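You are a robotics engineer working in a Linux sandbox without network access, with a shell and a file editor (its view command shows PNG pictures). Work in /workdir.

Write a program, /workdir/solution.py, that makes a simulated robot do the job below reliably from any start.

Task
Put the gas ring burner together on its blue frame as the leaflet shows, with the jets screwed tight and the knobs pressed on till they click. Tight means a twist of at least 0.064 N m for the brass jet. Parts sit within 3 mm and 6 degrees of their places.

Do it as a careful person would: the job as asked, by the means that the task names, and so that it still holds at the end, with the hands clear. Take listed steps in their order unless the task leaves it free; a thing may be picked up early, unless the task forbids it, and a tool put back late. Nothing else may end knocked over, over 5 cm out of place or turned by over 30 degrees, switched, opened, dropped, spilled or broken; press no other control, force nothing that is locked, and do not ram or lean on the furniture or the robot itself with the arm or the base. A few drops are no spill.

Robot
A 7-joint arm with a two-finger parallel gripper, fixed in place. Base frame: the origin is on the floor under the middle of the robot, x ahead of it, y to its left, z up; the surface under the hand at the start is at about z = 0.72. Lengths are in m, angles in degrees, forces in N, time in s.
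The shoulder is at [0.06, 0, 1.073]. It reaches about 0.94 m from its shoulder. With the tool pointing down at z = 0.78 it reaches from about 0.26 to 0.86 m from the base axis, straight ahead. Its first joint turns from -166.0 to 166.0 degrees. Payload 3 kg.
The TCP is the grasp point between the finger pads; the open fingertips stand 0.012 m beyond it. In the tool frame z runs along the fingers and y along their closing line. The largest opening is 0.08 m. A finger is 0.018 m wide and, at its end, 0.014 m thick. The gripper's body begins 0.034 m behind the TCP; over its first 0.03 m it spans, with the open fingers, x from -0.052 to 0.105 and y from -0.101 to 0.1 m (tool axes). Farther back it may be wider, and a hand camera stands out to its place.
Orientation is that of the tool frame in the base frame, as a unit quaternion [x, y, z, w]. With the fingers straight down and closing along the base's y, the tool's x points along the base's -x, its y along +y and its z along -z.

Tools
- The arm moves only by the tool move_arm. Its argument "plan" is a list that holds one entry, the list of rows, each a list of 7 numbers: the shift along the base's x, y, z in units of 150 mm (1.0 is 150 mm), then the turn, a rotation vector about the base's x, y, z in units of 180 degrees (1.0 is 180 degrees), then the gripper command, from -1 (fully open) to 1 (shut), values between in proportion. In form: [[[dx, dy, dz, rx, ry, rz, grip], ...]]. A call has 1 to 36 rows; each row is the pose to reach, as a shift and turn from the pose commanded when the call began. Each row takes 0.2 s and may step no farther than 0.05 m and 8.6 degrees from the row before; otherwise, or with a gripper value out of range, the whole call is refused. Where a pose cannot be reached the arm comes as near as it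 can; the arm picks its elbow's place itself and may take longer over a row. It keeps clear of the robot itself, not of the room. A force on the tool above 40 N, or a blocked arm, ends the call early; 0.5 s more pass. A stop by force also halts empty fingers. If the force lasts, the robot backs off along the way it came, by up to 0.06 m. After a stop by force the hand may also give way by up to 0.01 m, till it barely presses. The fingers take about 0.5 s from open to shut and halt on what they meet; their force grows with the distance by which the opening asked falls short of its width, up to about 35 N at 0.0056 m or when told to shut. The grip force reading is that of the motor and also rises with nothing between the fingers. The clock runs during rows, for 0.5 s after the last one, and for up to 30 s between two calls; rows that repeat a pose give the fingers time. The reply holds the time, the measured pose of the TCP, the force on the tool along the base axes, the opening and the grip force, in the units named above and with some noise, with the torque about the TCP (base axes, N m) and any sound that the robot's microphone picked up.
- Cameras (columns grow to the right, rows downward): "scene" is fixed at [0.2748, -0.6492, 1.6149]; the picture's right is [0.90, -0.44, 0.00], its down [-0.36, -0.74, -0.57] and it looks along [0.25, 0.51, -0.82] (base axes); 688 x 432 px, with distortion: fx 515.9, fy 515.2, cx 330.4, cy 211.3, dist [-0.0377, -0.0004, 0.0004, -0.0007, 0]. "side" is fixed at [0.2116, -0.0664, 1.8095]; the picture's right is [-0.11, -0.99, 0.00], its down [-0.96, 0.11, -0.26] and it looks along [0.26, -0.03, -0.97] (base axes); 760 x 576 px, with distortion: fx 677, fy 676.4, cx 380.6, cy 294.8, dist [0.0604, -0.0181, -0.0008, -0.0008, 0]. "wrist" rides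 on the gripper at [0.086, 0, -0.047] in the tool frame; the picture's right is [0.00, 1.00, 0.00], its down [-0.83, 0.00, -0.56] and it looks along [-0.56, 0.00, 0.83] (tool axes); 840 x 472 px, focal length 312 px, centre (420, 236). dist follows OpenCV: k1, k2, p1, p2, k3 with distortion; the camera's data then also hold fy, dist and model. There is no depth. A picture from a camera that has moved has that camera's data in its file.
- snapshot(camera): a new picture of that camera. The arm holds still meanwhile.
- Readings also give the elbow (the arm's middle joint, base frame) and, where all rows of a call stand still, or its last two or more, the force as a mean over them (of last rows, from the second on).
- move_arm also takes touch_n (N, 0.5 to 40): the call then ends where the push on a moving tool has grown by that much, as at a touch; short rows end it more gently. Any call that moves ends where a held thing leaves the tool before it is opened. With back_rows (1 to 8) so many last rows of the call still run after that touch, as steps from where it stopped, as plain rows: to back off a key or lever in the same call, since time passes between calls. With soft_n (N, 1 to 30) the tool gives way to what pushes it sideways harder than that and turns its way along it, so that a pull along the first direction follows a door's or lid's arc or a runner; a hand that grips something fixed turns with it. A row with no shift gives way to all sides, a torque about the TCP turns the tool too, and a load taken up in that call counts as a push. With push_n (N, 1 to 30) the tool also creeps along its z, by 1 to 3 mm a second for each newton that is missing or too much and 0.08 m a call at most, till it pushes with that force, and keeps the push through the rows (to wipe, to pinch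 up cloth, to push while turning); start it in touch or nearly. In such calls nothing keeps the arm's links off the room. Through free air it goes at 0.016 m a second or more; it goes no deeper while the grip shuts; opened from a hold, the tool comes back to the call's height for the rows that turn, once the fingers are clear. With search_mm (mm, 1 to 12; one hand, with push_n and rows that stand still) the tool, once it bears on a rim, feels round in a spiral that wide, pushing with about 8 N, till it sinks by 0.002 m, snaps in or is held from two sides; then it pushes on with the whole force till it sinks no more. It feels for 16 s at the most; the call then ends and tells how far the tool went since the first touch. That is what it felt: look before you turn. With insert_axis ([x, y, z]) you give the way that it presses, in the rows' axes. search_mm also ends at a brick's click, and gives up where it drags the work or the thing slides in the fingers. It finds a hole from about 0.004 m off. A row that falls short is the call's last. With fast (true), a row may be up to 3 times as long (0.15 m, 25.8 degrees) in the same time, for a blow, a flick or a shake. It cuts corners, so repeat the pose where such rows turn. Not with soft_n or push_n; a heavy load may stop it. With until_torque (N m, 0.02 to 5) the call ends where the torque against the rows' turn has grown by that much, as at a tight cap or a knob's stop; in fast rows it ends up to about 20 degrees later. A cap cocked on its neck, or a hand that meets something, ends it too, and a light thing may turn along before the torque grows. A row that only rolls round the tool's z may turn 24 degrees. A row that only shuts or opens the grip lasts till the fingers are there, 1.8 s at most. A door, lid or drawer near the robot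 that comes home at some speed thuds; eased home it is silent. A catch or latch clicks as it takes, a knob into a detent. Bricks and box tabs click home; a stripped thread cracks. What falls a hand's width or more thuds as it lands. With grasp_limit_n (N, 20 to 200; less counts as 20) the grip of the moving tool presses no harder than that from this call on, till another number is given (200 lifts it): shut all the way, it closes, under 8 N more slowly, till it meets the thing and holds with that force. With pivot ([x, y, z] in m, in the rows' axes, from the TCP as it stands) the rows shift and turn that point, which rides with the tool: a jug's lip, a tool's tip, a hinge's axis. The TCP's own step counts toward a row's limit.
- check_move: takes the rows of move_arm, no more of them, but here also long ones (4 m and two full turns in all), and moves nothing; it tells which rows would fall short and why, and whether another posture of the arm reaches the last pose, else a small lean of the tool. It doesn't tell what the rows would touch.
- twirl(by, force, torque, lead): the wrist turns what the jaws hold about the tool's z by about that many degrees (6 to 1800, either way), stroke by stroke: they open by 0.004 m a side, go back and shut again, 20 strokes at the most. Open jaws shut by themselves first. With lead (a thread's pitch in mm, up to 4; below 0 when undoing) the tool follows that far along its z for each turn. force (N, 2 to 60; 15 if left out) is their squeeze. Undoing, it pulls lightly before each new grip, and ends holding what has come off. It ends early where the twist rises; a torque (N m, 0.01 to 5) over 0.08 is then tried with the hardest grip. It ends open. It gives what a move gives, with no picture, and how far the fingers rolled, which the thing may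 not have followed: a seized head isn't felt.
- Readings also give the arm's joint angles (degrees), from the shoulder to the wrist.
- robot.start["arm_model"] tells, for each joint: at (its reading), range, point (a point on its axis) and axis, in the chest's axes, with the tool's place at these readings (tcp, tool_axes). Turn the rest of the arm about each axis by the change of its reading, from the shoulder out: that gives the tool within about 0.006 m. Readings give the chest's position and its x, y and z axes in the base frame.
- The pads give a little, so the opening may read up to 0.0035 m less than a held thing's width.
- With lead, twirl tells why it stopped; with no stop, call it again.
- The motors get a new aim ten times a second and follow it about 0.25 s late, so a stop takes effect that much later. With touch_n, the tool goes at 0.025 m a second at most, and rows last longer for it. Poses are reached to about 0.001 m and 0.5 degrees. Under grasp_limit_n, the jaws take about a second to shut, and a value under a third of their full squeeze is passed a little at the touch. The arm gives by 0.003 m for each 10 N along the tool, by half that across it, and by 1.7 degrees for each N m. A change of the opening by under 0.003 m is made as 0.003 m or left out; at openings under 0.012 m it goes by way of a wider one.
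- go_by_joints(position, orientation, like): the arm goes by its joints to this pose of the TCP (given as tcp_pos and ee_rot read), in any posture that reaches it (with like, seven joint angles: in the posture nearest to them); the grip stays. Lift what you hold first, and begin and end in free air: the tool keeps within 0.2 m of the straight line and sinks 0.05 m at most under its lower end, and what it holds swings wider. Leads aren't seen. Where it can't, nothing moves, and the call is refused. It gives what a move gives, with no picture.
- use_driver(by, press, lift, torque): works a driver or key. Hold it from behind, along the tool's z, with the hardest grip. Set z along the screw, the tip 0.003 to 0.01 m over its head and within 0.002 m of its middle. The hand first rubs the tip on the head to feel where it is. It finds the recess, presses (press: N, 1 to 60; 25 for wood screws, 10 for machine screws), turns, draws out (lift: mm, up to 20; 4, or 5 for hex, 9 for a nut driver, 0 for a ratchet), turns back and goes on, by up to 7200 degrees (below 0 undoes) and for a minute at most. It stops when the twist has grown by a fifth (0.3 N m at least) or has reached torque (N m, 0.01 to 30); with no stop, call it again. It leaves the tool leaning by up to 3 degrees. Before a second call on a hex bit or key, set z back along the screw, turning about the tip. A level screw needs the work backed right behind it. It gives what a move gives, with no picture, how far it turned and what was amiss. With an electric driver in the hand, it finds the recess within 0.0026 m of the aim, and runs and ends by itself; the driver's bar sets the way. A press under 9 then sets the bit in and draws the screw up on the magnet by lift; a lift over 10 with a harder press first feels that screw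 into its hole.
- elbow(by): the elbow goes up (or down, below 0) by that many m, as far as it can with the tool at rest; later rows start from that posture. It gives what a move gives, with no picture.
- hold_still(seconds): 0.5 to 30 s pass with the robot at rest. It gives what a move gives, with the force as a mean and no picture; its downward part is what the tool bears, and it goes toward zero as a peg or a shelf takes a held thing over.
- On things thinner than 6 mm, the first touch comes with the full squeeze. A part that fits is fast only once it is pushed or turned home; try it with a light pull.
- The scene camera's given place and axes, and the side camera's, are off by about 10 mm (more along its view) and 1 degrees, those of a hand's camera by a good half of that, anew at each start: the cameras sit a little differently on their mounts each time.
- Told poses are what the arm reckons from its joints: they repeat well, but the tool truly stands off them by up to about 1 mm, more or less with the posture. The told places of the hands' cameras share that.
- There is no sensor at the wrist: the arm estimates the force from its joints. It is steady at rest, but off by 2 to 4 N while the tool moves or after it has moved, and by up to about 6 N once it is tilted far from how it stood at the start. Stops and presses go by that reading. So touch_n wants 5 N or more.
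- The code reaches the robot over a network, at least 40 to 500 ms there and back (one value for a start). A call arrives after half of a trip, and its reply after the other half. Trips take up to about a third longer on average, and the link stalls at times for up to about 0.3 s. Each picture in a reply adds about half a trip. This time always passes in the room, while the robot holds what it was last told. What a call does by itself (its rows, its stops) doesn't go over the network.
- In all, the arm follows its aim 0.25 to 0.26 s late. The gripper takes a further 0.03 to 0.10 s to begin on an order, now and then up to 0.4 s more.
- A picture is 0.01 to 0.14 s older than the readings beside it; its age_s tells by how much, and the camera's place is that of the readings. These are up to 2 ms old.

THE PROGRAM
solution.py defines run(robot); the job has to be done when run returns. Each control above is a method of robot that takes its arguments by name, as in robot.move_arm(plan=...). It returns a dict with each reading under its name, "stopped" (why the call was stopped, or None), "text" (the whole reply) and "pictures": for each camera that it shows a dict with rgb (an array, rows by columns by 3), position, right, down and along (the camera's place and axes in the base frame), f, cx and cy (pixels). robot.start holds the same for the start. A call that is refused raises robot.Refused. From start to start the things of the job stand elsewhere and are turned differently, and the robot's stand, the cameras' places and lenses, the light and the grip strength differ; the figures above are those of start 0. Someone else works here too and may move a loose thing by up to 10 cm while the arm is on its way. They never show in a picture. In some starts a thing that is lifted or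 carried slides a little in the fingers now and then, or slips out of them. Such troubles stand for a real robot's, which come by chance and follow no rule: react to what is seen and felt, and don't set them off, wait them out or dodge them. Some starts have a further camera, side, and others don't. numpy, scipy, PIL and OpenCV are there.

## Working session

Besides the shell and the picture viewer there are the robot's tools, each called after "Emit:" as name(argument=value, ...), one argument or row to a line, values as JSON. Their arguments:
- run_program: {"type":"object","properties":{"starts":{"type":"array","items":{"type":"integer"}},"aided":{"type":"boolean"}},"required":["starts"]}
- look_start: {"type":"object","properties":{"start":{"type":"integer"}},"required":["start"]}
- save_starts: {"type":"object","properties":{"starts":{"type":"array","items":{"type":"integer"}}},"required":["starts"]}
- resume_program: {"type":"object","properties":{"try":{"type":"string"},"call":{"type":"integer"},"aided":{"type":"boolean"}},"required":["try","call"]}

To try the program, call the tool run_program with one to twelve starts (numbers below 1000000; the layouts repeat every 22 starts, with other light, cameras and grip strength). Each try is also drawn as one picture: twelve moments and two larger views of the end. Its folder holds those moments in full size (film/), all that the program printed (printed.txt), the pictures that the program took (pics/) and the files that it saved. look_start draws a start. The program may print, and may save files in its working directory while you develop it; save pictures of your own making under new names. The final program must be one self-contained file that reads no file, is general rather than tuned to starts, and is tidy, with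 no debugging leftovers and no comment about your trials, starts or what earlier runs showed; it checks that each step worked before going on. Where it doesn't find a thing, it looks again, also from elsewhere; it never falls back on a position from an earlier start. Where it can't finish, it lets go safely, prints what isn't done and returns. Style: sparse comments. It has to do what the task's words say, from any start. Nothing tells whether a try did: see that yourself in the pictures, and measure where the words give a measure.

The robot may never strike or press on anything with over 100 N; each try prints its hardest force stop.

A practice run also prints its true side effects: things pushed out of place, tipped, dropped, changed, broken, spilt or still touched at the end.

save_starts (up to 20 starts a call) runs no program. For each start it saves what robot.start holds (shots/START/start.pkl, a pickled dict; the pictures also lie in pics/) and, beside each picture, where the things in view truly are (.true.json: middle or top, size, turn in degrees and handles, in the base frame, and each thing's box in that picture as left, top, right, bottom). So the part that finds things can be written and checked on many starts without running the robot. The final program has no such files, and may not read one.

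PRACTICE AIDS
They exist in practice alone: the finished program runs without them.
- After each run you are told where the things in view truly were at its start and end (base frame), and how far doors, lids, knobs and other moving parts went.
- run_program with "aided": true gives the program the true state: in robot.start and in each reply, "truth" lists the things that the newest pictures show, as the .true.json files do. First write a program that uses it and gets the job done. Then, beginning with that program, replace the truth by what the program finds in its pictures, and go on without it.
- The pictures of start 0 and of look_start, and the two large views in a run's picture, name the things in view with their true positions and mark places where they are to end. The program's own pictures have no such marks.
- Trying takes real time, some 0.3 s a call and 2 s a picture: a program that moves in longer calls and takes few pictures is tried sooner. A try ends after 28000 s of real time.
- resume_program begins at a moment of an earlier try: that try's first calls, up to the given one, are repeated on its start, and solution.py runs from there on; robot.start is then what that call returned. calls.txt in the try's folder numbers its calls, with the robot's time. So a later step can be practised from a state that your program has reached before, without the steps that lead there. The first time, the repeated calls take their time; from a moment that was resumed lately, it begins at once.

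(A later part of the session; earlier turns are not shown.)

```bash
cd /workdir; cat src/c_fit.py src/d_shapes.py
```

```text
# ---------------------------------------------------------------- pictures and outline fitting

class View:
    """A picture with the place of its camera; `hand` and `opening` are given for the wrist camera."""

    def __init__(self, pic, hand=None, opening=None):
        rgb = pic["rgb"].astype(np.float32) / 255
        small = rgb[::4, ::4].reshape(-1, 3)
        spread = np.ptp(small, axis=1) / (small.max(axis=1) + 0.02)
        grey = small[(spread < 0.3) & (small.max(axis=1) < 0.92) & (small.min(axis=1) > 0.08)]
        if len(grey) > 50:
            cast = np.median(grey / grey.mean(axis=1, keepdims=True), axis=0)
            rgb /= cast
        self.rgb = cv2.GaussianBlur(rgb, (0, 0), 0.7)
        self.size = np.array(rgb.shape[1::-1])
        self.focal = np.array([pic["f"], pic.get("fy", pic["f"])])
        self.centre = np.array([pic["cx"], pic["cy"]]) - 0.5
        self.dist = np.array(pic.get("dist", np.zeros(5)), float)
        u, _, vt = np.linalg.svd(np.c_[pic["right"], pic["down"], pic["along"]])
        self.told = Pose(pic["position"], u @ vt)
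        self.cam = self.told
        self.hand, self.opening = hand, opening
        self._channels = {}

    def channel(self, name):
        if name not in self._channels:
            r, g, b = cv2.split(self.rgb)
            light = (r + g + b) / 3
            self._channels[name] = {"light": light, "dark": -light, "warm": r - b, "cool": b - r, "red": r - g,
                                    "brass": 0.4 * r - b, "no brass": b - 0.4 * r}[name]
        return self._channels[name]

    def project(self, pts, cam=None):
        cam = cam or self.cam
        q = (pts - cam.p) @ cam.R
        xy = q[..., :2] / np.maximum(q[..., 2:], 1e-3)
        if self.dist.any():
            k1, k2, p1, p2, k3 = self.dist[:5]
            x, y = xy[..., 0], xy[..., 1]
            r2 = np.minimum(x * x + y * y, 1.5)
            k = 1 + r2 * (k1 + r2 * (k2 + r2 * k3))
            xy = np.stack([x * k + 2 * p1 * x * y + p2 * (r2 + 2 * x * x),
                           y * k + p1 * (r2 + 2 * y * y) + 2 * p2 * x * y], -1)
        return xy * self.focal + self.centre

    def inside(self, uv, margin=2):
        return np.all((uv > margin) & (uv < self.size - 1 - margin), axis=-1)

    def sample(self, image, uv):
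        uv = uv.astype(np.float32)
        return cv2.remap(image, uv[..., 0], uv[..., 1], cv2.INTER_LINEAR, borderMode=cv2.BORDER_REPLICATE)


class Outline:
    """The border of the union (or the overlap) of convex solids; `channel` is higher within it."""

    def __init__(self, solids, channel, overlap=False, weight=1.0, hidden_by=()):
        self.solids, self.channel = list(solids), channel
        self.overlap, self.weight, self.hidden_by = overlap, weight, list(hidden_by)

    def moved(self, pose):
        return Outline([pose(s) for s in self.solids], self.channel, self.overlap, self.weight,
                       [pose(s) for s in self.hidden_by])


def hull(uv):
    """Corner numbers, corners and outward edge normals of the convex hull of picture points."""
    order = cv2.convexHull(uv.astype(np.float32), returnPoints=False).ravel()
    corners = uv[order]
    edge = np.roll(corners, -1, axis=0) - corners
    normals = np.c_[edge[:, 1], -edge[:, 0]] / (np.linalg.norm(edge, axis=1, keepdims=True) + 1e-9)
    if np.sum((corners - corners.mean(axis=0)) * normals) < 0:
        normals = -normals
    return order, corners, normals


def outside_by(shape, uv):
    _, corners, normals = shape
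    return (uv @ normals.T - np.sum(corners * normals, axis=1)).max(axis=1)


def border(view, cam, outline, covers, spacing=2.0):
    """Visible border points: the two corners each lies between, its share of the way, its normal."""
    shapes = [hull(view.project(s, cam)) for s in outline.solids]
    covers = covers + [hull(view.project(s, cam)) for s in outline.hidden_by]
    found, offset = [], 0
    for k, (order, corners, normals) in enumerate(shapes):
        lengths = np.linalg.norm(np.roll(corners, -1, axis=0) - corners, axis=1)
        ends = np.cumsum(lengths)
        along = np.linspace(0, ends[-1], int(np.clip(ends[-1] / spacing, 8, 240)), endpoint=False) + 0.3
        e = np.minimum(np.searchsorted(ends, along), len(order) - 1)
        t = 1 - (ends[e] - along) / (lengths[e] + 1e-9)
        nxt = (e + 1) % len(order)
        uv = corners[e] + t[:, None] * (corners[nxt] - corners[e])
        keep = view.inside(uv, 4)
        for j, other in enumerate(shapes):
            if j != k:
                d = outside_by(other, uv)
                keep &= d < -0.5 if outline.overlap else d > 0.5
        for cover in covers:
            keep &= outside_by(cover, uv) > 3
        found.append(np.c_[order[e] + offset, order[nxt] + offset, t, normals[e]][keep])
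        offset += len(outline.solids[k])
    found = np.vstack(found)
    return found[:, 0].astype(int), found[:, 1].astype(int), found[:, 2:3], found[:, 3:]


def find_edges(view, channel, uv, normals, reach):
    """Where the channel falls most steeply along each normal, and by how much."""
    steps = np.arange(-reach - 1.5, reach + 1.6, 0.5)
    across = uv[:, None] + normals[:, None] * steps[:, None]
    profiles = [view.sample(view.channel(name), across) for name in (("light", "warm") if channel == "any" else [channel])]
    falls = [profile[:, :-4] - profile[:, 4:] for profile in profiles]
    fall = np.hypot(*falls) if channel == "any" else falls[0]
    steps = steps[2:-2]
    peak = (fall[:, 1:-1] >= fall[:, :-2]) & (fall[:, 1:-1] >= fall[:, 2:])
    best = np.argmax(fall[:, 1:-1] * peak * np.exp(-0.5 * (steps[1:-1] / (0.8 * reach)) ** 2), axis=1) + 1
    rows = np.arange(len(uv))
    a, b, c = fall[rows, best - 1], fall[rows, best], fall[rows, best + 1]
    shift = np.clip(0.5 * (a - c) / np.minimum(a - 2 * b + c, -1e-6), -0.5, 0.5)
    level = view.sample(view.channel("light"), uv[:, None])[:, 0]
    return steps[best] + 0.5 * shift, np.maximum(b, 0) * peak[rows, best - 1] / (level + 0.08)


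class Fit:
    """Moves the numbers x until the outlines of scene(x) lie on edges in the pictures.

    scene(x) lists (view, camera pose, outlines, covering solids); `spread` tells how far each number may be off.
    """

    def __init__(self, scene, x, spread, reaches=(8, 5, 3, 2, 2)):
        self.scene = scene
        self.prior, self.spread = np.array(x, float), np.array(spread, float)
        self.x = self.prior.copy()
        self.cov = np.diag(self.spread ** 2)
        self.share, self.count, self.error, self.pose = 0.0, 0, np.inf, Pose()
        for reach in reaches:
            if not self.step(reach):
                self.share = 0.0
                break

    @property
    def quality(self):
        return self.share - 0.4 * min(self.error, 2.0)

    @property
    def sound(self):
        return self.share > 0.6 and self.count >= 12

    def points(self, x):
        scene, out = self.scene(x), []
        for v, o, i, j, t in self.marks:
            view, cam, outlines, _ = scene[v]
            corners = np.vstack(outlines[o].solids)
            a, b = view.project(corners[i], cam), view.project(corners[j], cam)
            out.append(a + t * (b - a))
        return out

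    def step(self, reach):
        scene = self.scene(self.x)
        self.marks, normals = [], []
        for v, (view, cam, outlines, covers) in enumerate(scene):
            shapes = [hull(view.project(s, cam)) for s in covers]
            for o, outline in enumerate(outlines):
                i, j, t, n = border(view, cam, outline, shapes)
                if len(i):
                    self.marks.append((v, o, i, j, t))
                    normals.append(n)
        if sum(map(len, normals)) < 12:
            return False
        uvs, gaps, strengths, weights = self.points(self.x), [], [], []
        for (v, o, *_), uv, n in zip(self.marks, uvs, normals):
            view, outline = scene[v][0], scene[v][2][o]
            gap, strength = find_edges(view, outline.channel, uv, n, reach)
            gaps.append(gap)
            strengths.append(strength)
            weights.append(outline.weight * np.clip((strength - 0.02) / 0.12, 0, 1))
        uv, n, gap, weight = np.vstack(uvs), np.vstack(normals), np.concatenate(gaps), np.concatenate(weights)
        J = np.stack([np.sum((np.vstack(self.points(self.x + d)) - uv) * n, axis=1) / 1e-3 if d.any() else 0 * gap
                      for d in np.diag(self.spread * 1e-3)], 1)
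        off = (self.x - self.prior) / np.maximum(self.spread, 1e-12)
        dx, scale = np.zeros(len(self.x)), max(0.5, reach / 4)
        for k in range(6):
            w = weight / (1 + ((gap - J @ dx) / (scale * (3 if k == 0 else 1))) ** 2) / (6 * scale ** 2)
            H = J.T @ (J * w[:, None]) + np.eye(len(dx))
            dx = np.linalg.solve(H, J.T @ (w * gap) - off)
        self.x = self.x + dx * self.spread
        self.cov = np.linalg.inv(H) * np.outer(self.spread, self.spread)
        self.rest = gap - J @ dx
        self.good = (np.abs(self.rest) < 1.2) & (np.concatenate(strengths) > 0.05)
        self.share, self.count = float(self.good.mean()), int(self.good.sum())
        self.error = float(np.sqrt(np.mean(self.rest[self.good] ** 2))) if self.count else np.inf
        return True


# ---------------------------------------------------------------- shapes, in mm

class Solid:
    """A box to keep clear of; `radius` swells it sideways and `bore` is the radius of an upright hole."""

    def __init__(self, xs, ys, zs, radius=0, bore=0, pose=Pose()):
        spans = np.array([xs, ys, zs], float) * MM
        self.pose, self.half = pose * Pose(spans.mean(axis=1)), np.ptp(spans, axis=1) / 2
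        self.radius, self.bore = radius * MM, bore * MM
        self.reach = norm(self.half) + self.radius

    def distance(self, pts):
        q = self.pose.R.T @ (pts - self.pose.p).T
        x, y, z = np.abs(q) - self.half[:, None]
        side = np.sqrt(np.maximum(x, 0) ** 2 + np.maximum(y, 0) ** 2) + np.minimum(np.maximum(x, y), 0) - self.radius
        if self.bore:
            side = np.maximum(side, self.bore - np.sqrt(q[0] ** 2 + q[1] ** 2))
        return np.sqrt(np.maximum(side, 0) ** 2 + np.maximum(z, 0) ** 2) + np.minimum(np.maximum(side, z), 0)


def drum(radius, zs, at=(0, 0), bore=0):
    return Solid([at[0]] * 2, [at[1]] * 2, zs, radius, bore)


def skin(xs, ys, zs, spacing):
    """Points on the faces of a box."""
    pts = block(*[np.linspace(a, b, int(abs(b - a) / spacing) + 2) for a, b in (xs, ys, zs)])
    return pts[np.any(np.isclose(pts, pts.min(axis=0)) | np.isclose(pts, pts.max(axis=0)), axis=1)]


def slab(corners, half):
    return np.array([[x, y, z] for x, z in corners for y in (-half, half)]) * MM


CAMERA = Pose([0.0857, 0, -0.0479], Rotation.from_matrix([[0, -0.827, -0.5622], [1, 0, 0], [0, -0.5622, 0.827]]).as_matrix())
PALM = np.vstack([skin((-22, 22), (-102, 102), (-34, -50), 11), skin((-32, 32), (-104, 104), (-58, -110), 16),
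                  skin((30, 75), (-8, 8), (-58, -90), 14), skin((-52, -30), (-30, 30), (-44, -100), 14),
                  CAMERA(skin((-15, 15), (-15, 15), (-24, 0), 10)), block([105], [-15, 0, 15], [-58, -70])])
FINGER = np.vstack([skin((-9, 9), (0, 14), (-6, 12), 6), skin((-9.5, 9.5), (3, 19), (-18, -12), 7),
                    skin((-10.5, 10.5), (3, 26), (-32, -25), 8)])


def finger_points(opening):
    one = FINGER + [0, opening / 2, 0]
    return np.vstack([one, one * [1, -1, 1]])


def finger_covers(opening):
    h = opening / MM / 2
    return [cover for s in (-1, 1) for cover in (block([-9, 9.5], [s * h, s * (h + 15)], [-8, 12]),
                                                 block([-12, 12], [s * (h + 5), s * (h + 28)], [-45, -8]))]


def pad_outline(opening):
    h = opening / MM / 2
    side = slab([(8.83, 9.14), (9.09, -6.33)], h + 9.35)
    rear = slab([(-7.65, -6.33), (9.09, -6.33)], h + 7.96)
    seams = [block([-14, 14], [1 - h, h - 1], [-10, 16]), block([8.8], [-60, 60], [-5.4, -5.6])]
    return Outline([side, rear], "dark", hidden_by=seams)


class Kind:
    """What a thing looks like and what room it takes. Its origin is the middle of its foot."""

    def __init__(self, name, outlines, solids, hulls=None):
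        self.name, self.outlines, self.solids = name, outlines, solids
        self.hulls = outlines[0].solids if hulls is None else hulls
        self.points = np.vstack(self.hulls)
        self.height = self.points[:, 2].max()
        self.radius = np.hypot(*self.points[:, :2].T).max()


def hoop(inner, outer, zs, n=16):
    """A ring as convex pieces."""
    piece = np.vstack([block([inner, outer], [0], zs) @ rz(a).T for a in (0, 180 / n, 360 / n)])
    return [piece @ rz(360 * k / n).T for k in range(n)]


STUDS = [(0, 0), (0, -63), (0, 63)]
STEMS = [(-129, -36), (-129, 36)]
SOCKETS = [Pose(R=rz(a)) * Pose([0.1, 0, 0]) for a in (45, -45, 135, -135)]
BOSSES = [lathe((16.8, 0), (16.8, 9), at=(0, y)) for y in (-63, 63)]

JET = Kind("jet", [Outline([lathe((7.8, 0), (7.8, 10), n=6), lathe((6.2, 9), (6.2, 12.5), (3, 17.1), n=16)], "brass")],
           [drum(7.8, (0, 10)), drum(6, (10, 14)), drum(3.5, (14, 17))])
SLEEVE = Kind("air sleeve", [Outline([lathe((12.6, 36.4))], "any"), Outline([lathe((9, 35.6))], "dark"),
                             Outline([lathe((12.4, 0), (12.4, 34))], "any", weight=0.5, hidden_by=[lathe((12.5, 35))])],
              [drum(12.5, (0, 36))], [lathe((12.5, 0), (12.5, 36))])
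RING = Kind("outer ring", [Outline([lathe((80.1, 9), (80.1, 24), n=64)] + BOSSES, "dark"),
                           Outline([lathe((46, 9), n=64), lathe((46, 24), n=64)], "light", overlap=True, hidden_by=BOSSES)],
            [drum(80, (0, 24), bore=46)], hoop(46, 80, (9, 24)) + BOSSES)
HEAD = Kind("inner head", [Outline([lathe((28.1, 14.2), (28.1, 24)), lathe((16.1, 0), (16.1, 14.2))], "dark")],
            [drum(28, (0, 24))])
SMALL_CROWN = Kind("small crown", [Outline([lathe((23.8, 0), (23.8, 15.2), (21.7, 16.5))], "brass")], [drum(24, (0, 17))])
LARGE_CROWN = Kind("large crown", [Outline([lathe((76.2, 0), (76.2, 13.3), (73, 17), n=64)], "brass"),
                                   Outline([lathe((51.2, 0), n=64), lathe((51.2, 13.3), n=64), lathe((54, 17), n=64)],
                                           "no brass", overlap=True)],
                   [drum(76, (0, 17), bore=51)], hoop(51, 76, (0, 17)))
SUPPORT = Kind("pan support", [Outline([slab([(-10, 0), (10, 0), (-10, 80), (10, 76), (6, 80)], 3.85),
                                        slab([(-46, 80), (-46, 74.5), (-10, 64.7), (-10, 80)], 3.85)], "dark")],
               [Solid((-10, 10), (-4, 4), (0, 80)), Solid((-46, -10), (-4, 4), (65, 80))])
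KNOB = Kind("knob", [Outline([lathe((15.3, 0), (15.8, 18.6), (13.8, 22))], "red")], [drum(16, (0, 22))])

SOCKET_WALLS = [socket(block([-15.4, 15.4], [-9.4, 9.4], [2, 43])) for socket in SOCKETS]
FRAME = Kind("frame",
             [Outline([lathe((101.7, 18), (101.7, 20.5), n=64), block([-149.3, -109], [-59.3, 59.3], [3, 27.6]),
                       block([-110, -80], [-44.8, 44.8], [18, 20])] + SOCKET_WALLS, "cool", weight=0.1)]
             + [Outline([lathe((8.6, 22), (8.6, 26.5), (7.6, 28), at=at), lathe((2.8, 28), (2.8, 35), (2.1, 36), at=at, n=16)],
                        "warm") for at in STUDS]
             + [Outline([lathe((9, 30.8), (9, 34.1), at=at), lathe((3.5, 34), (3.5, 45), (2.8, 46), at=at, n=16)], "brass")
                for at in STEMS]
             + [Outline([socket(block([-10.35, 10.35], [-4.35, 4.35], [41.9]))], "dark") for socket in SOCKETS],
             [drum(102, (0, 22)), Solid((-150, -100), (-60, 60), (0, 32)), Solid((-136, -122), (-92, -60), (0, 24))]
             + [drum(3.5, (0, 46), at) for at in STEMS] + [drum(3, (0, 36), at) for at in STUDS]
             + [Solid((-15.5, 15.5), (-9.5, 9.5), (0, 43), pose=socket) for socket in SOCKETS],
             [lathe((102, 0), (102, 22)), block([-150, -109], [-60, 60], [0, 32]), block([-110, -80], [-45, 45], [0, 20]),
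              block([-136, -122], [-93, -60], [8, 24])] + SOCKET_WALLS + [lathe((5, 32), (5, 47), at=at, n=8) for at in STEMS])

SLOTS = [Pose([0, y * MM, 0.008]) for y in (65.5, 21.8, -21.8, -65.5)]
RACK = Kind("rack", [Outline([block([-54.5, 23.8], [-84, 84], [0, 7.7])]
                             + [slot(block([-15.3, 15.3], [-9.5, 9.5], [0, 17.5])) for slot in SLOTS], "warm",
                             hidden_by=[slot(h) for slot in SLOTS for h in SUPPORT.hulls])],
            [Solid((-55, 24), (-85, 85), (0, 8))] + [Solid((-16, 16), (-10, 10), (0, 19), pose=slot) for slot in SLOTS])
LEAFLET = Kind("leaflet", [Outline([slab([(0, 5), (185, 242.5)], 210.5)], "light")],
               [Solid((0, 200), (-213, 213), (0, 305), pose=Pose([-0.004, 0, 0], ry(38)))])

# The bench that the frame is fixed to, in the frame's axes: where the job's parts may lie, and what is to be left alone.
WORKTOP = (-410, 380), (-400, 608)
FIXTURES = [Solid((-900, 900), (606, 900), (-100, 1200)), Solid((378, 900), (-1500, 900), (-100, 1200)),
            Solid((-900, 60), (560, 610), (170, 215)), Solid((-900, 60), (590, 610), (170, 1200)),
            Solid((39, 87), (-560, -389), (0, 28)), Solid((48, 78), (-560, -402), (0, 105)),
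            drum(13, (0, 13), (-100, -415)), drum(13, (0, 13), (-29, -415)), drum(44, (0, 28), (-63, -498)),
            Solid((-130, 400), (-1500, -548), (0, 60)), Solid((150, 400), (-1500, -540), (0, 250))]
STRANGERS = [lathe((14, 0), (14, 14), at=(x, -415), n=12) for x in (-100, -29)] + [block([37, 89], [-560, -387], [0, 30])]


class Seat:
    """Where a part belongs, in the frame's axes; it starts to go in `entry` mm higher."""

    def __init__(self, kind, pose, height, entry, turns=range(0, 360, 15)):
        self.kind, self.pose, self.entry, self.turns = kind, pose.raised(height * MM), entry * MM, turns


SEATS = ([Seat(JET, Pose([x * MM, y * MM, 0]), 28, 8) for x, y in STUDS]
         + [Seat(SLEEVE, Pose([x * MM, y * MM, 0]), 22, 23) for x, y in STUDS]
         + [Seat(RING, Pose(), 49, 9, (0, 180)), Seat(HEAD, Pose(), 49, 9),
            Seat(SMALL_CROWN, Pose(), 67, 6), Seat(LARGE_CROWN, Pose(), 67, 6)]
         + [Seat(SUPPORT, socket, 23, 20, (0,)) for socket in SOCKETS]
         + [Seat(KNOB, Pose([x * MM, y * MM, 0]), 36, 10.3) for x, y in STEMS])
PARTS = Counter(seat.kind for seat in SEATS)
LYING = np.array([[0, 0, 1], [1, 0, 0], [0, 1, 0]], float)


def rests(kind, at):
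    """The poses in which a part may rest with its middle over a point."""
    if kind is JET:
        lying = Pose([-0.007, 0, 0.00675], LYING)
        return [Pose(at, rz(a)) * lying for a in range(0, 360, 45)] + [Pose(at, rz(a)) for a in (0, 20, 40)]
    return [Pose(at)]
```

```bash
cd /workdir; cat src/e_bench.py src/g_grasps.py
```

```text
# ---------------------------------------------------------------- what stands where, and ways round it

class Thing:
    def __init__(self, kind, pose):
        self.kind, self.pose = kind, pose
        self.seat = None

    def hulls(self):
        return [self.pose(h) for h in self.kind.hulls]

    @property
    def middle(self):
        return self.pose([0, 0, self.kind.height / 2])


class Grasp:
    """The tool's pose in a part's axes, the part's width there and the opening to come with."""

    def __init__(self, hand, width, gap, cost):
        self.hand, self.width, self.gap, self.cost = hand, width * MM, gap * MM, cost


class Bench:
    def __init__(self, arm):
        self.arm, self.chain = arm, arm.chain
        self.frame = None
        self.things = []
        self.held = self.in_hand = None
        self.floor = 0.0

    @property
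    def top(self):
        return self.frame.pose.p[2]

    def all(self, kind):
        return [t for t in self.things if t.kind is kind]

    def loose(self, kind=None):
        return [t for t in self.things if t.kind in PARTS and t.seat is None and t is not self.held and kind in (None, t.kind)]

    def distance(self, pts, skip=(), most=0.03):
        """How far each point is from the nearest thing other than the worktop."""
        middle = pts.mean(axis=0)
        reach = np.linalg.norm(pts - middle, axis=1).max() + most
        groups = [(t.pose, t.kind.solids) for t in self.things if t is not self.held and t not in skip]
        nearest = np.full(len(pts), most)
        for pose, solids in groups + [(self.frame.pose, FIXTURES)]:
            centre = (middle - pose.p) @ pose.R
            near = [s for s in solids if norm(centre - s.pose.p) < reach + s.reach]
            if near:
                own = (pts - pose.p) @ pose.R
                for solid in near:
                    nearest = np.minimum(nearest, solid.distance(own))
        return nearest

    def room(self, hand, opening, skip=(), load=False):
        """The hand's least clearance; the palm, and a carried part, count as 3 mm larger."""
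        fingers = hand(finger_points(opening))
        bulk = hand(np.vstack([PALM, self.in_hand(self.held.kind.points)]) if load else PALM)
        d = self.distance(np.vstack([fingers, bulk]), skip)
        return min(d[:len(fingers)].min(), d[len(fingers):].min() - 3 * MM, bulk[:, 2].min() - self.top - 3 * MM)

    def posture(self, hand, near=None):
        """Joint angles for a pose, if the arm reaches it with its links clear."""
        q = self.chain.solve(hand, near)
        if q is None or self.frame is None:
            return q
        middles, radii = self.chain.balls(q)
        own = self.frame.pose.inv()(middles)
        gaps = [s.distance(own) for s in FIXTURES] + [own[:, 2]]
        gaps += [t.kind.solids[0].distance(t.pose.inv()(middles)) for t in self.all(LEAFLET)]
        return q if np.all(np.min(gaps, axis=0) > radii) else None

    def access(self, hand, opening, skip=(), rise=0.09):
        """The least clearance on the way straight down to a pose; below zero if there is no way."""
        least = 1.0
        for h in np.linspace(0, rise, 4):
            least = min(least, self.room(hand.raised(h), opening, skip))
            if least < 1 * MM:
                return -1.0
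        q = self.posture(hand)
        if q is None or self.posture(hand.raised(rise), q) is None:
            return -1.0
        return least

    def twist(self, hand):
        """What it costs that the wrist is turned away from the arm's own direction."""
        return abs(wrap(heading(hand.R[:, 1]) - 110 - heading(hand.p - self.chain.shoulder))) / 120

    def plan(self, thing, grasps, goals):
        """The cheapest grasp that can take a part and leave it at one of goals(grasp), and that goal; or None."""
        best, least, rooms = None, np.inf, {}
        for grasp in sorted(grasps, key=lambda g: g.cost + self.twist(thing.pose * g.hand)):
            hand = thing.pose * grasp.hand
            cost = grasp.cost + self.twist(hand)
            if cost > least - 0.3:
                break
            room = self.access(hand, grasp.gap)
            if room < 0:
                continue
            cost += 0.5 * max(0, 5 - room / MM)
            for extra, goal in goals(grasp):
                if cost + extra >= least:
                    break
                there = goal * grasp.hand
                key = tuple(np.round(np.r_[there.p / MM, 50 * there.R.ravel()]) + 0.0)
                if key not in rooms:
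                    rooms[key] = self.access(there, grasp.width + 3 * MM, [thing])
                room = rooms[key]
                total = cost + extra + 0.3 * max(0, 3 - room / MM)
                if room > 0 and total < least:
                    best, least = (grasp, goal, total), total
        return best

    def free_spots(self, thing, most=8):
        """Places on the worktop with room round them and within easy reach, the handiest first."""
        size, frame = thing.kind.radius, self.frame.pose
        spots = frame(block(np.arange(WORKTOP[0][0] + 60 + size / MM, 80, 20), np.arange(-350, 520, 20), [0]))
        free = self.distance(spots + 0.01 * UP, [thing], 0.2) - size
        headroom = self.distance(spots + 0.04 * UP, [thing], 0.2)
        out = np.linalg.norm((spots - self.chain.shoulder)[:, :2], axis=1)
        way = np.linalg.norm(spots - thing.middle, axis=1) + np.linalg.norm(spots - frame.p, axis=1)
        cost = way + 8 * np.maximum(0, 0.08 - free) + 6 * np.maximum(0, 0.14 - headroom) + 8 * np.maximum(0, abs(out - 0.52) - 0.08)
        if thing.kind is SUPPORT:
            cost += 20 * np.maximum(0, 0.14 - free) + 20 * np.maximum(0, 0.25 - np.linalg.norm(spots - frame.p, axis=1))
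        found = []
        for k in np.argsort(cost):
            if len(found) < most and free[k] > 0.025 and 0.38 < out[k] < 0.72 and all(norm(spots[k] - s) > 0.035 for s in found):
                found.append(spots[k])
        return found

    def blockers(self, thing, grasps):
        """The fewest loose parts that would have to go for one of the grasps to have room."""
        near = [t for t in self.loose() if t is not thing and norm(t.middle - thing.middle) < 0.15 + t.kind.radius]
        best, least = [], np.inf
        for grasp in grasps:
            hand = thing.pose * grasp.hand
            room = self.access(hand, grasp.gap, near)
            if room > 2 * MM:
                those = [t for t in near if self.access(hand, grasp.gap, [o for o in near if o is not t]) < 0]
                cost = sum(2 if t.kind is SUPPORT else 1 for t in those) - min(room, 0.005) / 0.01
                if those and cost < least:
                    best, least = those, cost
        return best

    def route(self, goal, opening=None):
        """Up, across and down to `goal`, as low as is safe."""
        start, q = self.arm.pose, self.arm.joints
        end = self.posture(goal)
        if end is None:
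            return None
        spin = (end[0] - q[0] - q[2] * np.cos(np.radians(q[1]))) - (end[6] - q[6])
        direct = heading((goal.R @ start.R.T)[:, 0] - np.cross(UP, (goal.R @ start.R.T)[:, 1]))
        spin += wrap(direct - spin)
        openings = {self.arm.opening} if opening is None else {self.arm.opening, opening}

        def room(pose):
            return min(self.room(pose, o, load=bool(self.held)) for o in openings)

        for level in (0.04, 0.07, 0.10, 0.13, 0.16, 0.20, 0.25, 0.31, 0.38):
            a, b = (pose.raised(max(0.0, self.top + level - pose.p[2])) for pose in (start, goal))
            across = swing(a, b, self.chain.shoulder, spin)
            wanted = min(0.015, room(a) - MM, room(b) - MM)
            if wanted < 0.008 and norm(a.p - b.p) + abs(spin) * MM > 0.03:
                continue
            fine = swing(a, b, self.chain.shoulder, spin, 0.015, 6.0)
            if all(room(p) >= wanted for p in fine) \
                    and all(self.posture(p) is not None or not 0 < k < len(across) - 1 for k, p in enumerate(across)):
                up = between(start, a) if a.p[2] > start.p[2] else []
                return up + across + (between(b, goal) if b.p[2] > goal.p[2] else [])
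        return None


# ---------------------------------------------------------------- ways to hold the parts

AROUND = range(0, 360, 15)
LEANS = (0, -10, 10, -20, 20, -30, 30, -40, 42)
# Width, height of the pinch and height of the fingertips.
WAISTS = {SLEEVE: (25, 27, 17), HEAD: (56, 20, 14), SMALL_CROWN: (47.6, 12, 7.5), KNOB: (31, 13, 4)}


def tip_depth(tilt):
    """How far the fingers' lowest corner lies under the TCP, in mm."""
    return 12 * np.cos(np.radians(tilt)) + 9 * abs(np.sin(np.radians(tilt)))


def pinch(point, yaw, tilt, tips, x=0.0):
    """The tool with the fingertips `tips` mm high and `point` (mm) at `x` across the pads."""
    R = tool(yaw, tilt)
    rise = tips + tip_depth(tilt) - point[2]
    z = -(rise + R[2, 0] * x) / R[2, 2]
    return Pose((np.array(point) - R @ [x, 0, z]) * MM, R)


def both_gaps(hands, width):
    """Each (hand, cost) with a roomy opening and, for tight places, a narrow one."""
    return [Grasp(hand, width, width + play, cost + extra) for hand, cost in hands for play, extra in ((14, 0), (7, 0.2))]


def mounting_grasps(kind):
    """Grasps with which an upright part can be mounted, in its own axes."""
    if kind in (RING, LARGE_CROWN):
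        middle, width, z, tips = (63, 34, 16, 8) if kind is RING else (63.7, 25, 11, 7.6)
        return both_gaps([(Pose(R=rz(a)) * pinch((0, middle, z), yaw, tilt, tips), abs(tilt) / 5)
                          for a in AROUND for yaw in (0, 180) for tilt in (0, -10, 10, -20)], width)
    if kind is SUPPORT:
        return both_gaps([(pinch((-3, 0, 70), yaw, tilt, 59), abs(tilt) / 10) for yaw in (0, 180) for tilt in LEANS], 8)
    if kind is JET:
        return both_gaps([(pinch((0, 0, 6), yaw, 0, 1.8), 0) for yaw in range(0, 360, 60)], 13.5)
    width, z, tips = WAISTS[kind]
    return both_gaps([(pinch((0, 0, z), yaw, tilt, tips), abs(tilt) / 10) for yaw in AROUND for tilt in LEANS], width)


def in_own_axes(thing, top, point, yaw, tilt):
    """The tool with its fingertips just over the worktop, pinching a part at one of its points (mm)."""
    point = (thing.pose(np.multiply(point, MM)) - top * UP) / MM
    return thing.pose.inv() * pinch(point, yaw, tilt, 1.8, -tilt / 13).raised(top)


def handling_grasps(thing, top):
    """Grasps that will do to move a part or to turn it over, in its own axes."""
    kind, pose = thing.kind, thing.pose
    if pose.lean < 10 and kind is not JET:
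        return mounting_grasps(kind)

    def hands(point, yaws, tilts, cost=0.0):
        return [(in_own_axes(thing, top, point, yaw, tilt), cost + abs(tilt) / 50) for yaw in yaws for tilt in tilts]

    if pose.lean < 10:
        return both_gaps(hands((0, 0, 6), pose.yaw + np.arange(0, 360, 60), LEANS), 13.5)
    along = heading(pose.R[:, 2])
    return both_gaps(hands((0, 0, 5), (along, along + 180), (45, 40, 35, 20, 10, 0, -10, -20, -25)), 15.2) \
        + both_gaps(hands((0, 0, 8.5), (along + 90, along - 90), LEANS[:6], 1.0), 17)


def tight_grasps(thing, top):
    """A close-meshed choice of grasps, for a small part that is hemmed in."""
    ways = list(itertools.product(range(0, 360, 5), range(-30, 46, 5)))
    if thing.kind is JET:
        return [Grasp(in_own_axes(thing, top, (0, 0, 7), yaw, tilt), 16.5, 27, 1 + abs(tilt) / 50) for yaw, tilt in ways]
    if thing.kind not in WAISTS or thing.pose.lean > 10:
        return []
    width, height, tips = WAISTS[thing.kind]
    more = 4 * (thing.kind is SLEEVE)
    return [Grasp(pinch((0, 0, height + more), yaw, tilt, tips + more, -tilt / 13), width, width + 7, 1 + abs(tilt) / 50)
            for yaw, tilt in ways]
```

```bash
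cd /workdir; cat src/f_eyes.py src/f2_maps.py src/f3_search.py
```

```text
# ---------------------------------------------------------------- measuring with the wrist camera

def nudge(x):
    return Pose(x[:3], rot(x[3:6]))


def stand(x, top):
    return Pose([x[0], x[1], top], rz(x[2]))


class Eyes:
    def __init__(self, arm, bench):
        self.arm, self.bench = arm, bench
        self.mount = CAMERA

    def look(self):
        return self.wrist_view(self.arm.robot.snapshot(camera="wrist"))

    def wrist_view(self, reply):
        view = View(reply["pictures"]["wrist"], opening=self.arm.opening)
        view.hand = Pose(self.arm.pose.p, view.told.R @ CAMERA.R.T)
        view.cam = view.hand * self.mount
        return view

    def find_pads(self, view):
        """A first estimate of the camera's seat, from the dark pads on the light fingers."""
        h = view.opening / MM / 2
        dark = np.vstack([block([9], [h + 2, h + 5, h + 8], [-4, 0, 4, 8]), block([-6, 0, 6], [h + 3, h + 6.5], [-6.3])])
        light = np.vstack([block([9.2], [h + 10.5, h + 12.5], [-4, 0, 4]), block([-6, 0, 6], [h + 9.5], [-8.5])])
        steps = np.arange(-24, 25, 1.5)
        shifts = block(steps, steps[6:-6], steps)
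        level = np.log(view.channel("light") + 0.03)
        dark, light = (view.sample(level, view.project(np.vstack([p, p * [1, -1, 1]]) - shifts[:, None], CAMERA))
                       for p in (dark, light))
        shift = shifts[np.argmax(light.mean(axis=1) - dark.mean(axis=1) - dark.std(axis=1))]
        fit = Fit(lambda x: [(view, CAMERA * nudge(x), [pad_outline(view.opening)], [])],
                  [*CAMERA.R.T @ shift, 0, 0, 0], [0.01] * 3 + [0.7] * 3, (5, 3, 2, 2))
        if fit.share > 0.6:
            self.mount = CAMERA * nudge(fit.x)
        return fit.share > 0.6

    def covers(self, view, thing=None):
        """Solids that may hide some of a thing: the fingers, what they hold and what stands before it."""
        bench, out = self.bench, []
        if view.hand is not None:
            out += [view.hand(c) for c in finger_covers(view.opening)]
            if bench.held and bench.held is not thing:
                out += [(view.hand * bench.in_hand)(h) for h in bench.held.kind.hulls]
        if thing is None or thing is bench.held:
            return out
        eye = view.cam.p
        for other in bench.things:
            if other in (thing, bench.held) or other.kind in (FRAME, RACK, LEAFLET):
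                continue
            for solid in other.hulls():
                ahead = ((solid - eye) @ view.cam.R[:, 2]).min() > 0.02
                before = norm((solid.mean(axis=0) - eye)[:2]) < norm((thing.middle - eye)[:2])
                above = solid[:, 2].min() > thing.middle[2] - 2 * MM
                alike = other.kind.outlines[0].channel == thing.kind.outlines[0].channel
                if ahead and (before or above or alike or thing.kind in (FRAME, RACK, LEAFLET)) \
                        and norm(other.middle - thing.middle) < 0.1 + thing.kind.radius + other.kind.radius:
                    out.append(solid)
        return out

    def calibrate(self, views, pad_views):
        """Fits the camera's seat on the hand and the frame's place together."""
        frame, mount = self.bench.frame, self.mount
        covers = [self.covers(v, frame) for v in views]

        def scene(x):
            seat, pose = mount * nudge(x), stand(x[6:], x[9])
            outlines = [o.moved(pose) for o in FRAME.outlines]
            return [(v, v.hand * seat, outlines, c) for v, c in zip(views, covers)] + \
                   [(v, seat, [pad_outline(v.opening)], []) for v in pad_views]

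        fit = Fit(scene, [0] * 6 + [*frame.pose.p[:2], frame.pose.yaw, self.bench.top],
                  [0.003] * 3 + [1] * 3 + [0.005, 0.005, 2, 0.001], (8, 6, 4, 3, 2, 2))
        if fit.share > 0.6:
            self.mount, frame.pose = mount * nudge(fit.x), stand(fit.x[6:], fit.x[9])
        return fit

    def measure(self, thing, views, guess=None, spread=(4, 4, 0, 0, 0, 10), reaches=(10, 6, 4, 2, 2),
                outlines=None):
        """Fits a thing's pose; `spread` is the doubt in mm and degrees, along and about the base's axes."""
        guess, outlines = guess or thing.pose, outlines or thing.kind.outlines
        middle = guess([0, 0, thing.kind.height / 2])
        covers = [self.covers(v, thing) for v in views]

        def place(x):
            return Pose(middle) * nudge(x) * Pose(-middle) * guess

        def scene(x):
            moved = [o.moved(place(x)) for o in outlines]
            return [(v, v.cam, moved, c) for v, c in zip(views, covers)]

        fit = Fit(scene, np.zeros(6), np.multiply(spread, [MM] * 3 + [1] * 3), reaches)
        fit.pose = place(fit.x)
        return fit

    def measure_held(self, view, outlines=None, start=np.zeros(6), spread=(3, 0.2, 3, 1, 5, 1)):
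        """Fits how the held part sits between the pads."""
        bench = self.bench
        outlines, covers = outlines or bench.held.kind.outlines, finger_covers(view.opening)
        guess = nudge(start) * bench.in_hand

        def scene(x):
            return [(view, self.mount, [o.moved(nudge(x) * guess) for o in outlines], covers)]

        fit = Fit(scene, np.zeros(6), np.multiply(spread, [MM] * 3 + [1] * 3), (14, 9, 6, 4, 2, 2))
        fit.pose = nudge(fit.x) * guess
        return fit

    def sight(self, view, thing):
        """How large a thing is in a picture, counting only what is not hidden."""
        pts = thing.pose(thing.kind.points[::3])
        if ((pts - view.cam.p) @ view.cam.R[:, 2]).min() < 0.02:
            return 0.0
        uv = view.project(pts)
        seen = view.inside(uv)
        for cover in self.covers(view, thing) if seen.any() else []:
            seen &= outside_by(hull(view.project(cover)), uv) > 0
        return float(seen.mean() > 0.35) * seen.mean() / norm(thing.middle - view.cam.p)

    def settle(self, thing, views, guesses=None, doubt=6, turn=True):
        """The best fit of a thing that rests near one of the guessed poses."""
        kind = thing.kind
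        sights = [self.sight(v, thing) for v in views]
        views = [views[k] for k in np.argsort(sights)[:-5:-1] if sights[k] > 0]
        if not views:
            return Fit(lambda x: [], [0], [0])
        reach = float(np.clip(doubt * MM * views[0].focal[0] / norm(thing.middle - views[0].cam.p), 4, 14))
        reaches = reach, max(3, 0.6 * reach), 3, 2, 2
        fits = []
        for guess in guesses or [thing.pose]:
            turns = kind in (JET, SUPPORT, RACK) or 20 < guess.lean < 160
            fits.append(self.measure(thing, views, guess, (doubt, doubt, 0, 0, 0, 20 * turns), reaches))
        best = max(fits, key=lambda f: f.quality)
        if kind is RING and best.sound and turn:
            best = self.measure(thing, views, self.turn_bosses(best.pose, views), (2, 2, 0, 0, 0, 3), (3, 2, 2))
        return best

    def turn_bosses(self, pose, views):
        """The ring's pose, turned to where its two bosses darken the gap under it."""
        turns = np.arange(0, 180, 2.0)
        rims = np.vstack([lathe((15.2, 1.5), at=(0, y), n=48) for y in (-63, 63)])
        pts = np.array([pose(rims @ rz(a).T) for a in turns])
        total = count = 0
        for view in views:
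            uv = view.project(pts)
            body = blot(view, [pose(h) for h in hoop(45.5, 80.5, (8.5, 24), 32)] + self.covers(view, self.bench.held))
            seen = view.inside(uv) & (view.sample(body, uv) == 0)
            if seen.sum() > 50:
                level = view.sample(tint(view, "level"), uv)
                total = total + ((level - np.median(level[seen])) * seen).sum(axis=1)
                count = count + seen.sum(axis=1)
        score = total / (count + 10 + 0 * turns)
        if DEBUG: k = np.argmin(score); print('  bosses', turns[k], '%.2f next %.2f n %d' % (score[k], score[abs(wrap(turns - turns[k], 180)) > 25].min(), count[k]))
        return pose * Pose(R=rz(turns[np.argmin(score)]))

    def find_leaflet(self, views):
        """The leaflet stands somewhere behind the frame; till it is found, all that room is kept clear of."""
        bench = self.bench
        leaflet = bench.all(LEAFLET)[0]
        fits = [self.measure(leaflet, views, bench.frame.pose * Pose([0.132, y, 0]), (12, 12, 0, 0, 0, 3), (16, 8, 4, 2))
                for y in np.arange(-0.16, 0.161, 0.016)]
        best = max(fits, key=lambda f: f.share)
        if DEBUG: print('  leaflet', np.round(sorted(f.share for f in fits)[::-4], 2))
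        if best.share > 0.6:
            leaflet.pose = best.pose
            bench.things = [t for t in bench.things if t.kind is not LEAFLET or t is leaflet]


# ---------------------------------------------------------------- searching the worktop

def ramp(x, low, high):
    return np.clip((x - low) / (high - low), 0, 1)


def tint(view, name):
    """How much each pixel looks like a material, from 0 to 1."""
    r, g, b = cv2.split(view.rgb + 0.02)
    if name == "blue":
        return ramp((b - r) / (b + r), 0.08, 0.18)
    if name == "red":
        return ramp((r - g) / (r + g), 0.22, 0.32)
    if name == "brass":
        return ramp((r - b) / (r + b), 0.12, 0.28) * ramp((r - g) / (r + g), 0.32, 0.24)
    level = np.log(view.channel("light") + 0.02)
    if name == "level":
        return level
    if name == "busy":
        return ramp(np.abs(level - cv2.GaussianBlur(level, (0, 0), 3)), 0.02, 0.1)
    small = cv2.resize(level, None, fx=0.125, fy=0.125, interpolation=cv2.INTER_AREA)
    ground = cv2.resize(median_filter(small, 23), level.shape[::-1])
    return ramp(ground - level, 0.15, 0.5) * ramp(np.abs(r - b) / (r + b), 0.25, 0.15)


def blot(view, solids):
    """A picture that is 1 where the solids are seen."""
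    mask = np.zeros(view.size[::-1], np.uint8)
    for solid in solids:
        solid = solid[(solid - view.cam.p) @ view.cam.R[:, 2] > 0.01]
        if len(solid) > 2:
            cv2.fillConvexPoly(mask, cv2.convexHull(np.clip(view.project(solid), -9999, 9999).round().astype(np.int32)), 1)
    return mask


class Chart:
    """A level grid on which pictures from several places are laid over each other."""

    def __init__(self, pose, xs, ys, cell):
        self.cell = cell
        x, y = np.meshgrid(np.arange(*xs, cell), np.arange(*ys, cell), indexing="ij")
        self.points = pose(np.stack([x, y, 0 * x], -1) * MM)

    def lay(self, views, name, height, hidden):
        """A material's mean over the views, and how many of them see each cell."""
        points, total, count = self.points + height * MM * UP, 0, 0
        for view, mask in zip(views, hidden):
            uv = view.project(points)
            seen = view.inside(uv) & ((points - view.cam.p) @ view.cam.R[:, 2] > 0.02) & (view.sample(mask, uv) == 0)
            total, count = total + view.sample(tint(view, name), uv) * seen, count + seen
        return (total / np.maximum(count, 1)).astype(np.float32), count

    def mean(self, layer, inside, size):
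        """The layer's mean over the seen cells of the patch where inside(x, y) holds, round each cell."""
        values, count = layer
        n = int(size / self.cell) + 1
        x, y = np.meshgrid(*[np.arange(-n, n + 1) * self.cell] * 2, indexing="ij")
        patch = inside(x, y).astype(np.float32)
        total, seen = (cv2.filter2D(a, -1, patch / patch.sum(), borderType=cv2.BORDER_CONSTANT)
                       for a in (values, (count > 0).astype(np.float32)))
        return total / np.maximum(seen, 0.05), seen

    def contrast(self, layer, inner, outer, rim):
        """By how much a disc or ring stands out from the band round it."""
        def band(x, y):
            r = np.hypot(x, y)
            return ((r > outer + 2) & (r < outer + 2 + rim)) | ((r < inner - 2) & (r > inner - 2 - rim))

        within, seen = self.mean(layer, lambda x, y: (np.hypot(x, y) >= inner) & (np.hypot(x, y) <= outer), outer)
        return (within - self.mean(layer, band, outer + rim + 2)[0]) * (seen > 0.5)

    def peaks(self, score, floor, apart, most):
        score, found = score.copy(), []
        while len(found) < most and score.max() > floor:
            at = self.points[np.unravel_index(score.argmax(), score.shape)]
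            found.append((at, float(score.max())))
            score[np.linalg.norm(self.points - at, axis=-1) < apart * MM] = floor
        return found


def finger_blots(views):
    return [blot(v, [v.hand(c) for c in finger_covers(v.opening)] if v.hand else []) for v in views]


def spot_frame(views):
    """The middle of the largest blue disc on the worktop, or None."""
    chart = Chart(Pose([0, 0, TABLE]), (-200, 1100), (-1000, 1000), 5)
    scores = [chart.contrast(chart.lay([v], "blue", 22, [m]), 0, 100, 30) for v, m in zip(views, finger_blots(views))]
    found = chart.peaks(np.max(scores, axis=0), 0.35, 100, 1)
    return found[0][0] if found else None


# Material, height, inner and outer radius of the patch that gives a part away.
PATCHES = {RING: ("dark", 22, 48, 78), LARGE_CROWN: ("brass", 14, 53, 74), HEAD: ("dark", 20, 0, 26),
           SMALL_CROWN: ("brass", 12, 0, 22), KNOB: ("red", 14, 0, 14), JET: ("brass", 7, 0, 6)}


class Search:
    """Finds the parts that the bench does not know yet in a set of pictures."""

    def __init__(self, eyes, views):
        self.eyes, self.bench, self.views = eyes, eyes.bench, views
        self.chart = Chart(self.bench.frame.pose, *WORKTOP, 2)

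    def lay(self, name, height):
        known = [h for t in self.bench.things if t is not self.bench.held for h in t.hulls()]
        known += [self.bench.frame.pose(h) for h in STRANGERS]
        return self.chart.lay(self.views, name, height, [blot(v, known + self.eyes.covers(v)) for v in self.views])

    def guesses(self, kind, most):
        """Groups of poses, one group for each spot where such a part may be."""
        chart = self.chart
        if kind is RACK:
            layer, turns = self.lay("brass", 8), np.arange(0, 180, 10)

            def board(turn, grown):
                c, s = np.cos(np.radians(turn)), np.sin(np.radians(turn))
                return chart.mean(layer, lambda x, y: (abs(c * x + s * y) < 38 + grown) & (abs(c * y - s * x) < 83 + grown), 110)

            scores = np.array([(2.7 * board(a, 0)[0] - 2.4 * board(a, 10)[0]) * (board(a, 0)[1] > 0.4) for a in turns])
            for at, _ in chart.peaks(scores.max(axis=0), 0.25, 60, most):
                cell = np.unravel_index(np.linalg.norm(chart.points - at, axis=-1).argmin(), scores.shape[1:])
                yaw = self.bench.frame.pose.yaw + turns[scores[:, cell[0], cell[1]].argmax()]
                yield [Pose(at, rz(yaw + a)) * Pose([0.0153, 0, 0]) for a in (0, 180)]
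        elif kind is SLEEVE:
            layer = self.lay("level", 36)
            rim, seen = chart.mean(layer, lambda x, y: abs(np.hypot(x, y) - 10.8) < 1.5, 13)
            hole, seen_hole = chart.mean(layer, lambda x, y: np.hypot(x, y) < 7, 8)
            for at, _ in chart.peaks((rim - hole) * (seen > 0.7) * (seen_hole > 0.7), 0.25, 20, most):
                yield [Pose(at)]
        else:
            name, height, inner, outer = PATCHES[kind]
            for at, _ in chart.peaks(chart.contrast(self.lay(name, height), inner, outer, 8), 0.12, 1.5 * outer + 5, most):
                yield rests(kind, at)

    def find(self, kind, wanted):
        bench, found = self.bench, []
        for poses in self.guesses(kind, wanted + 3):
            thing = Thing(kind, poses[0])
            fit = self.eyes.settle(thing, self.views, poses)
            if DEBUG and fit.share > .45: print('  found', kind.name, np.round(fit.pose.p, 3), '%.0f share %.2f n %d err %.2f' % (fit.pose.yaw, fit.share, fit.count, fit.error), fit.sound)
            if fit.sound:
                thing.pose = fit.pose
                found.append((fit.quality, thing))
        for _, thing in sorted(found, key=lambda f: -f[0]):
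            if len(bench.all(kind)) < PARTS.get(kind, 1) and all(norm(t.middle - thing.middle) > 0.012 for t in bench.all(kind)):
                bench.things.append(thing)

    def find_supports(self):
        bench = self.bench
        known = bench.all(SUPPORT)
        fresh = [Thing(SUPPORT, rack.pose * slot) for rack in bench.all(RACK) for slot in SLOTS]
        fresh = [t for t in fresh if all(norm(t.middle - other.middle) > 0.012 for other in known)]
        bench.things += fresh
        fits = [self.eyes.settle(thing, self.views, doubt=3) for thing in fresh]
        for thing, fit in sorted(zip(fresh, fits), key=lambda pair: pair[1].quality):
            if DEBUG: print('  found support', np.round(fit.pose.p, 3), '%.0f share %.2f n %d err %.2f' % (fit.pose.yaw, fit.share, fit.count, fit.error), fit.sound)
            thing.pose = fit.pose
            if not fit.sound or len(bench.all(SUPPORT)) > 4:
                bench.things.remove(thing)

    def run(self):
        """True if all parts are known afterwards."""
        bench = self.bench
        for kind in (RING, LARGE_CROWN, RACK, SUPPORT, HEAD, SMALL_CROWN, KNOB, SLEEVE, JET):
            wanted = PARTS.get(kind, 1) - len(bench.all(kind))
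            if wanted and kind is SUPPORT:
                self.find_supports()
            elif wanted:
                self.find(kind, wanted)
        return all(len(bench.all(kind)) == n for kind, n in PARTS.items())
```

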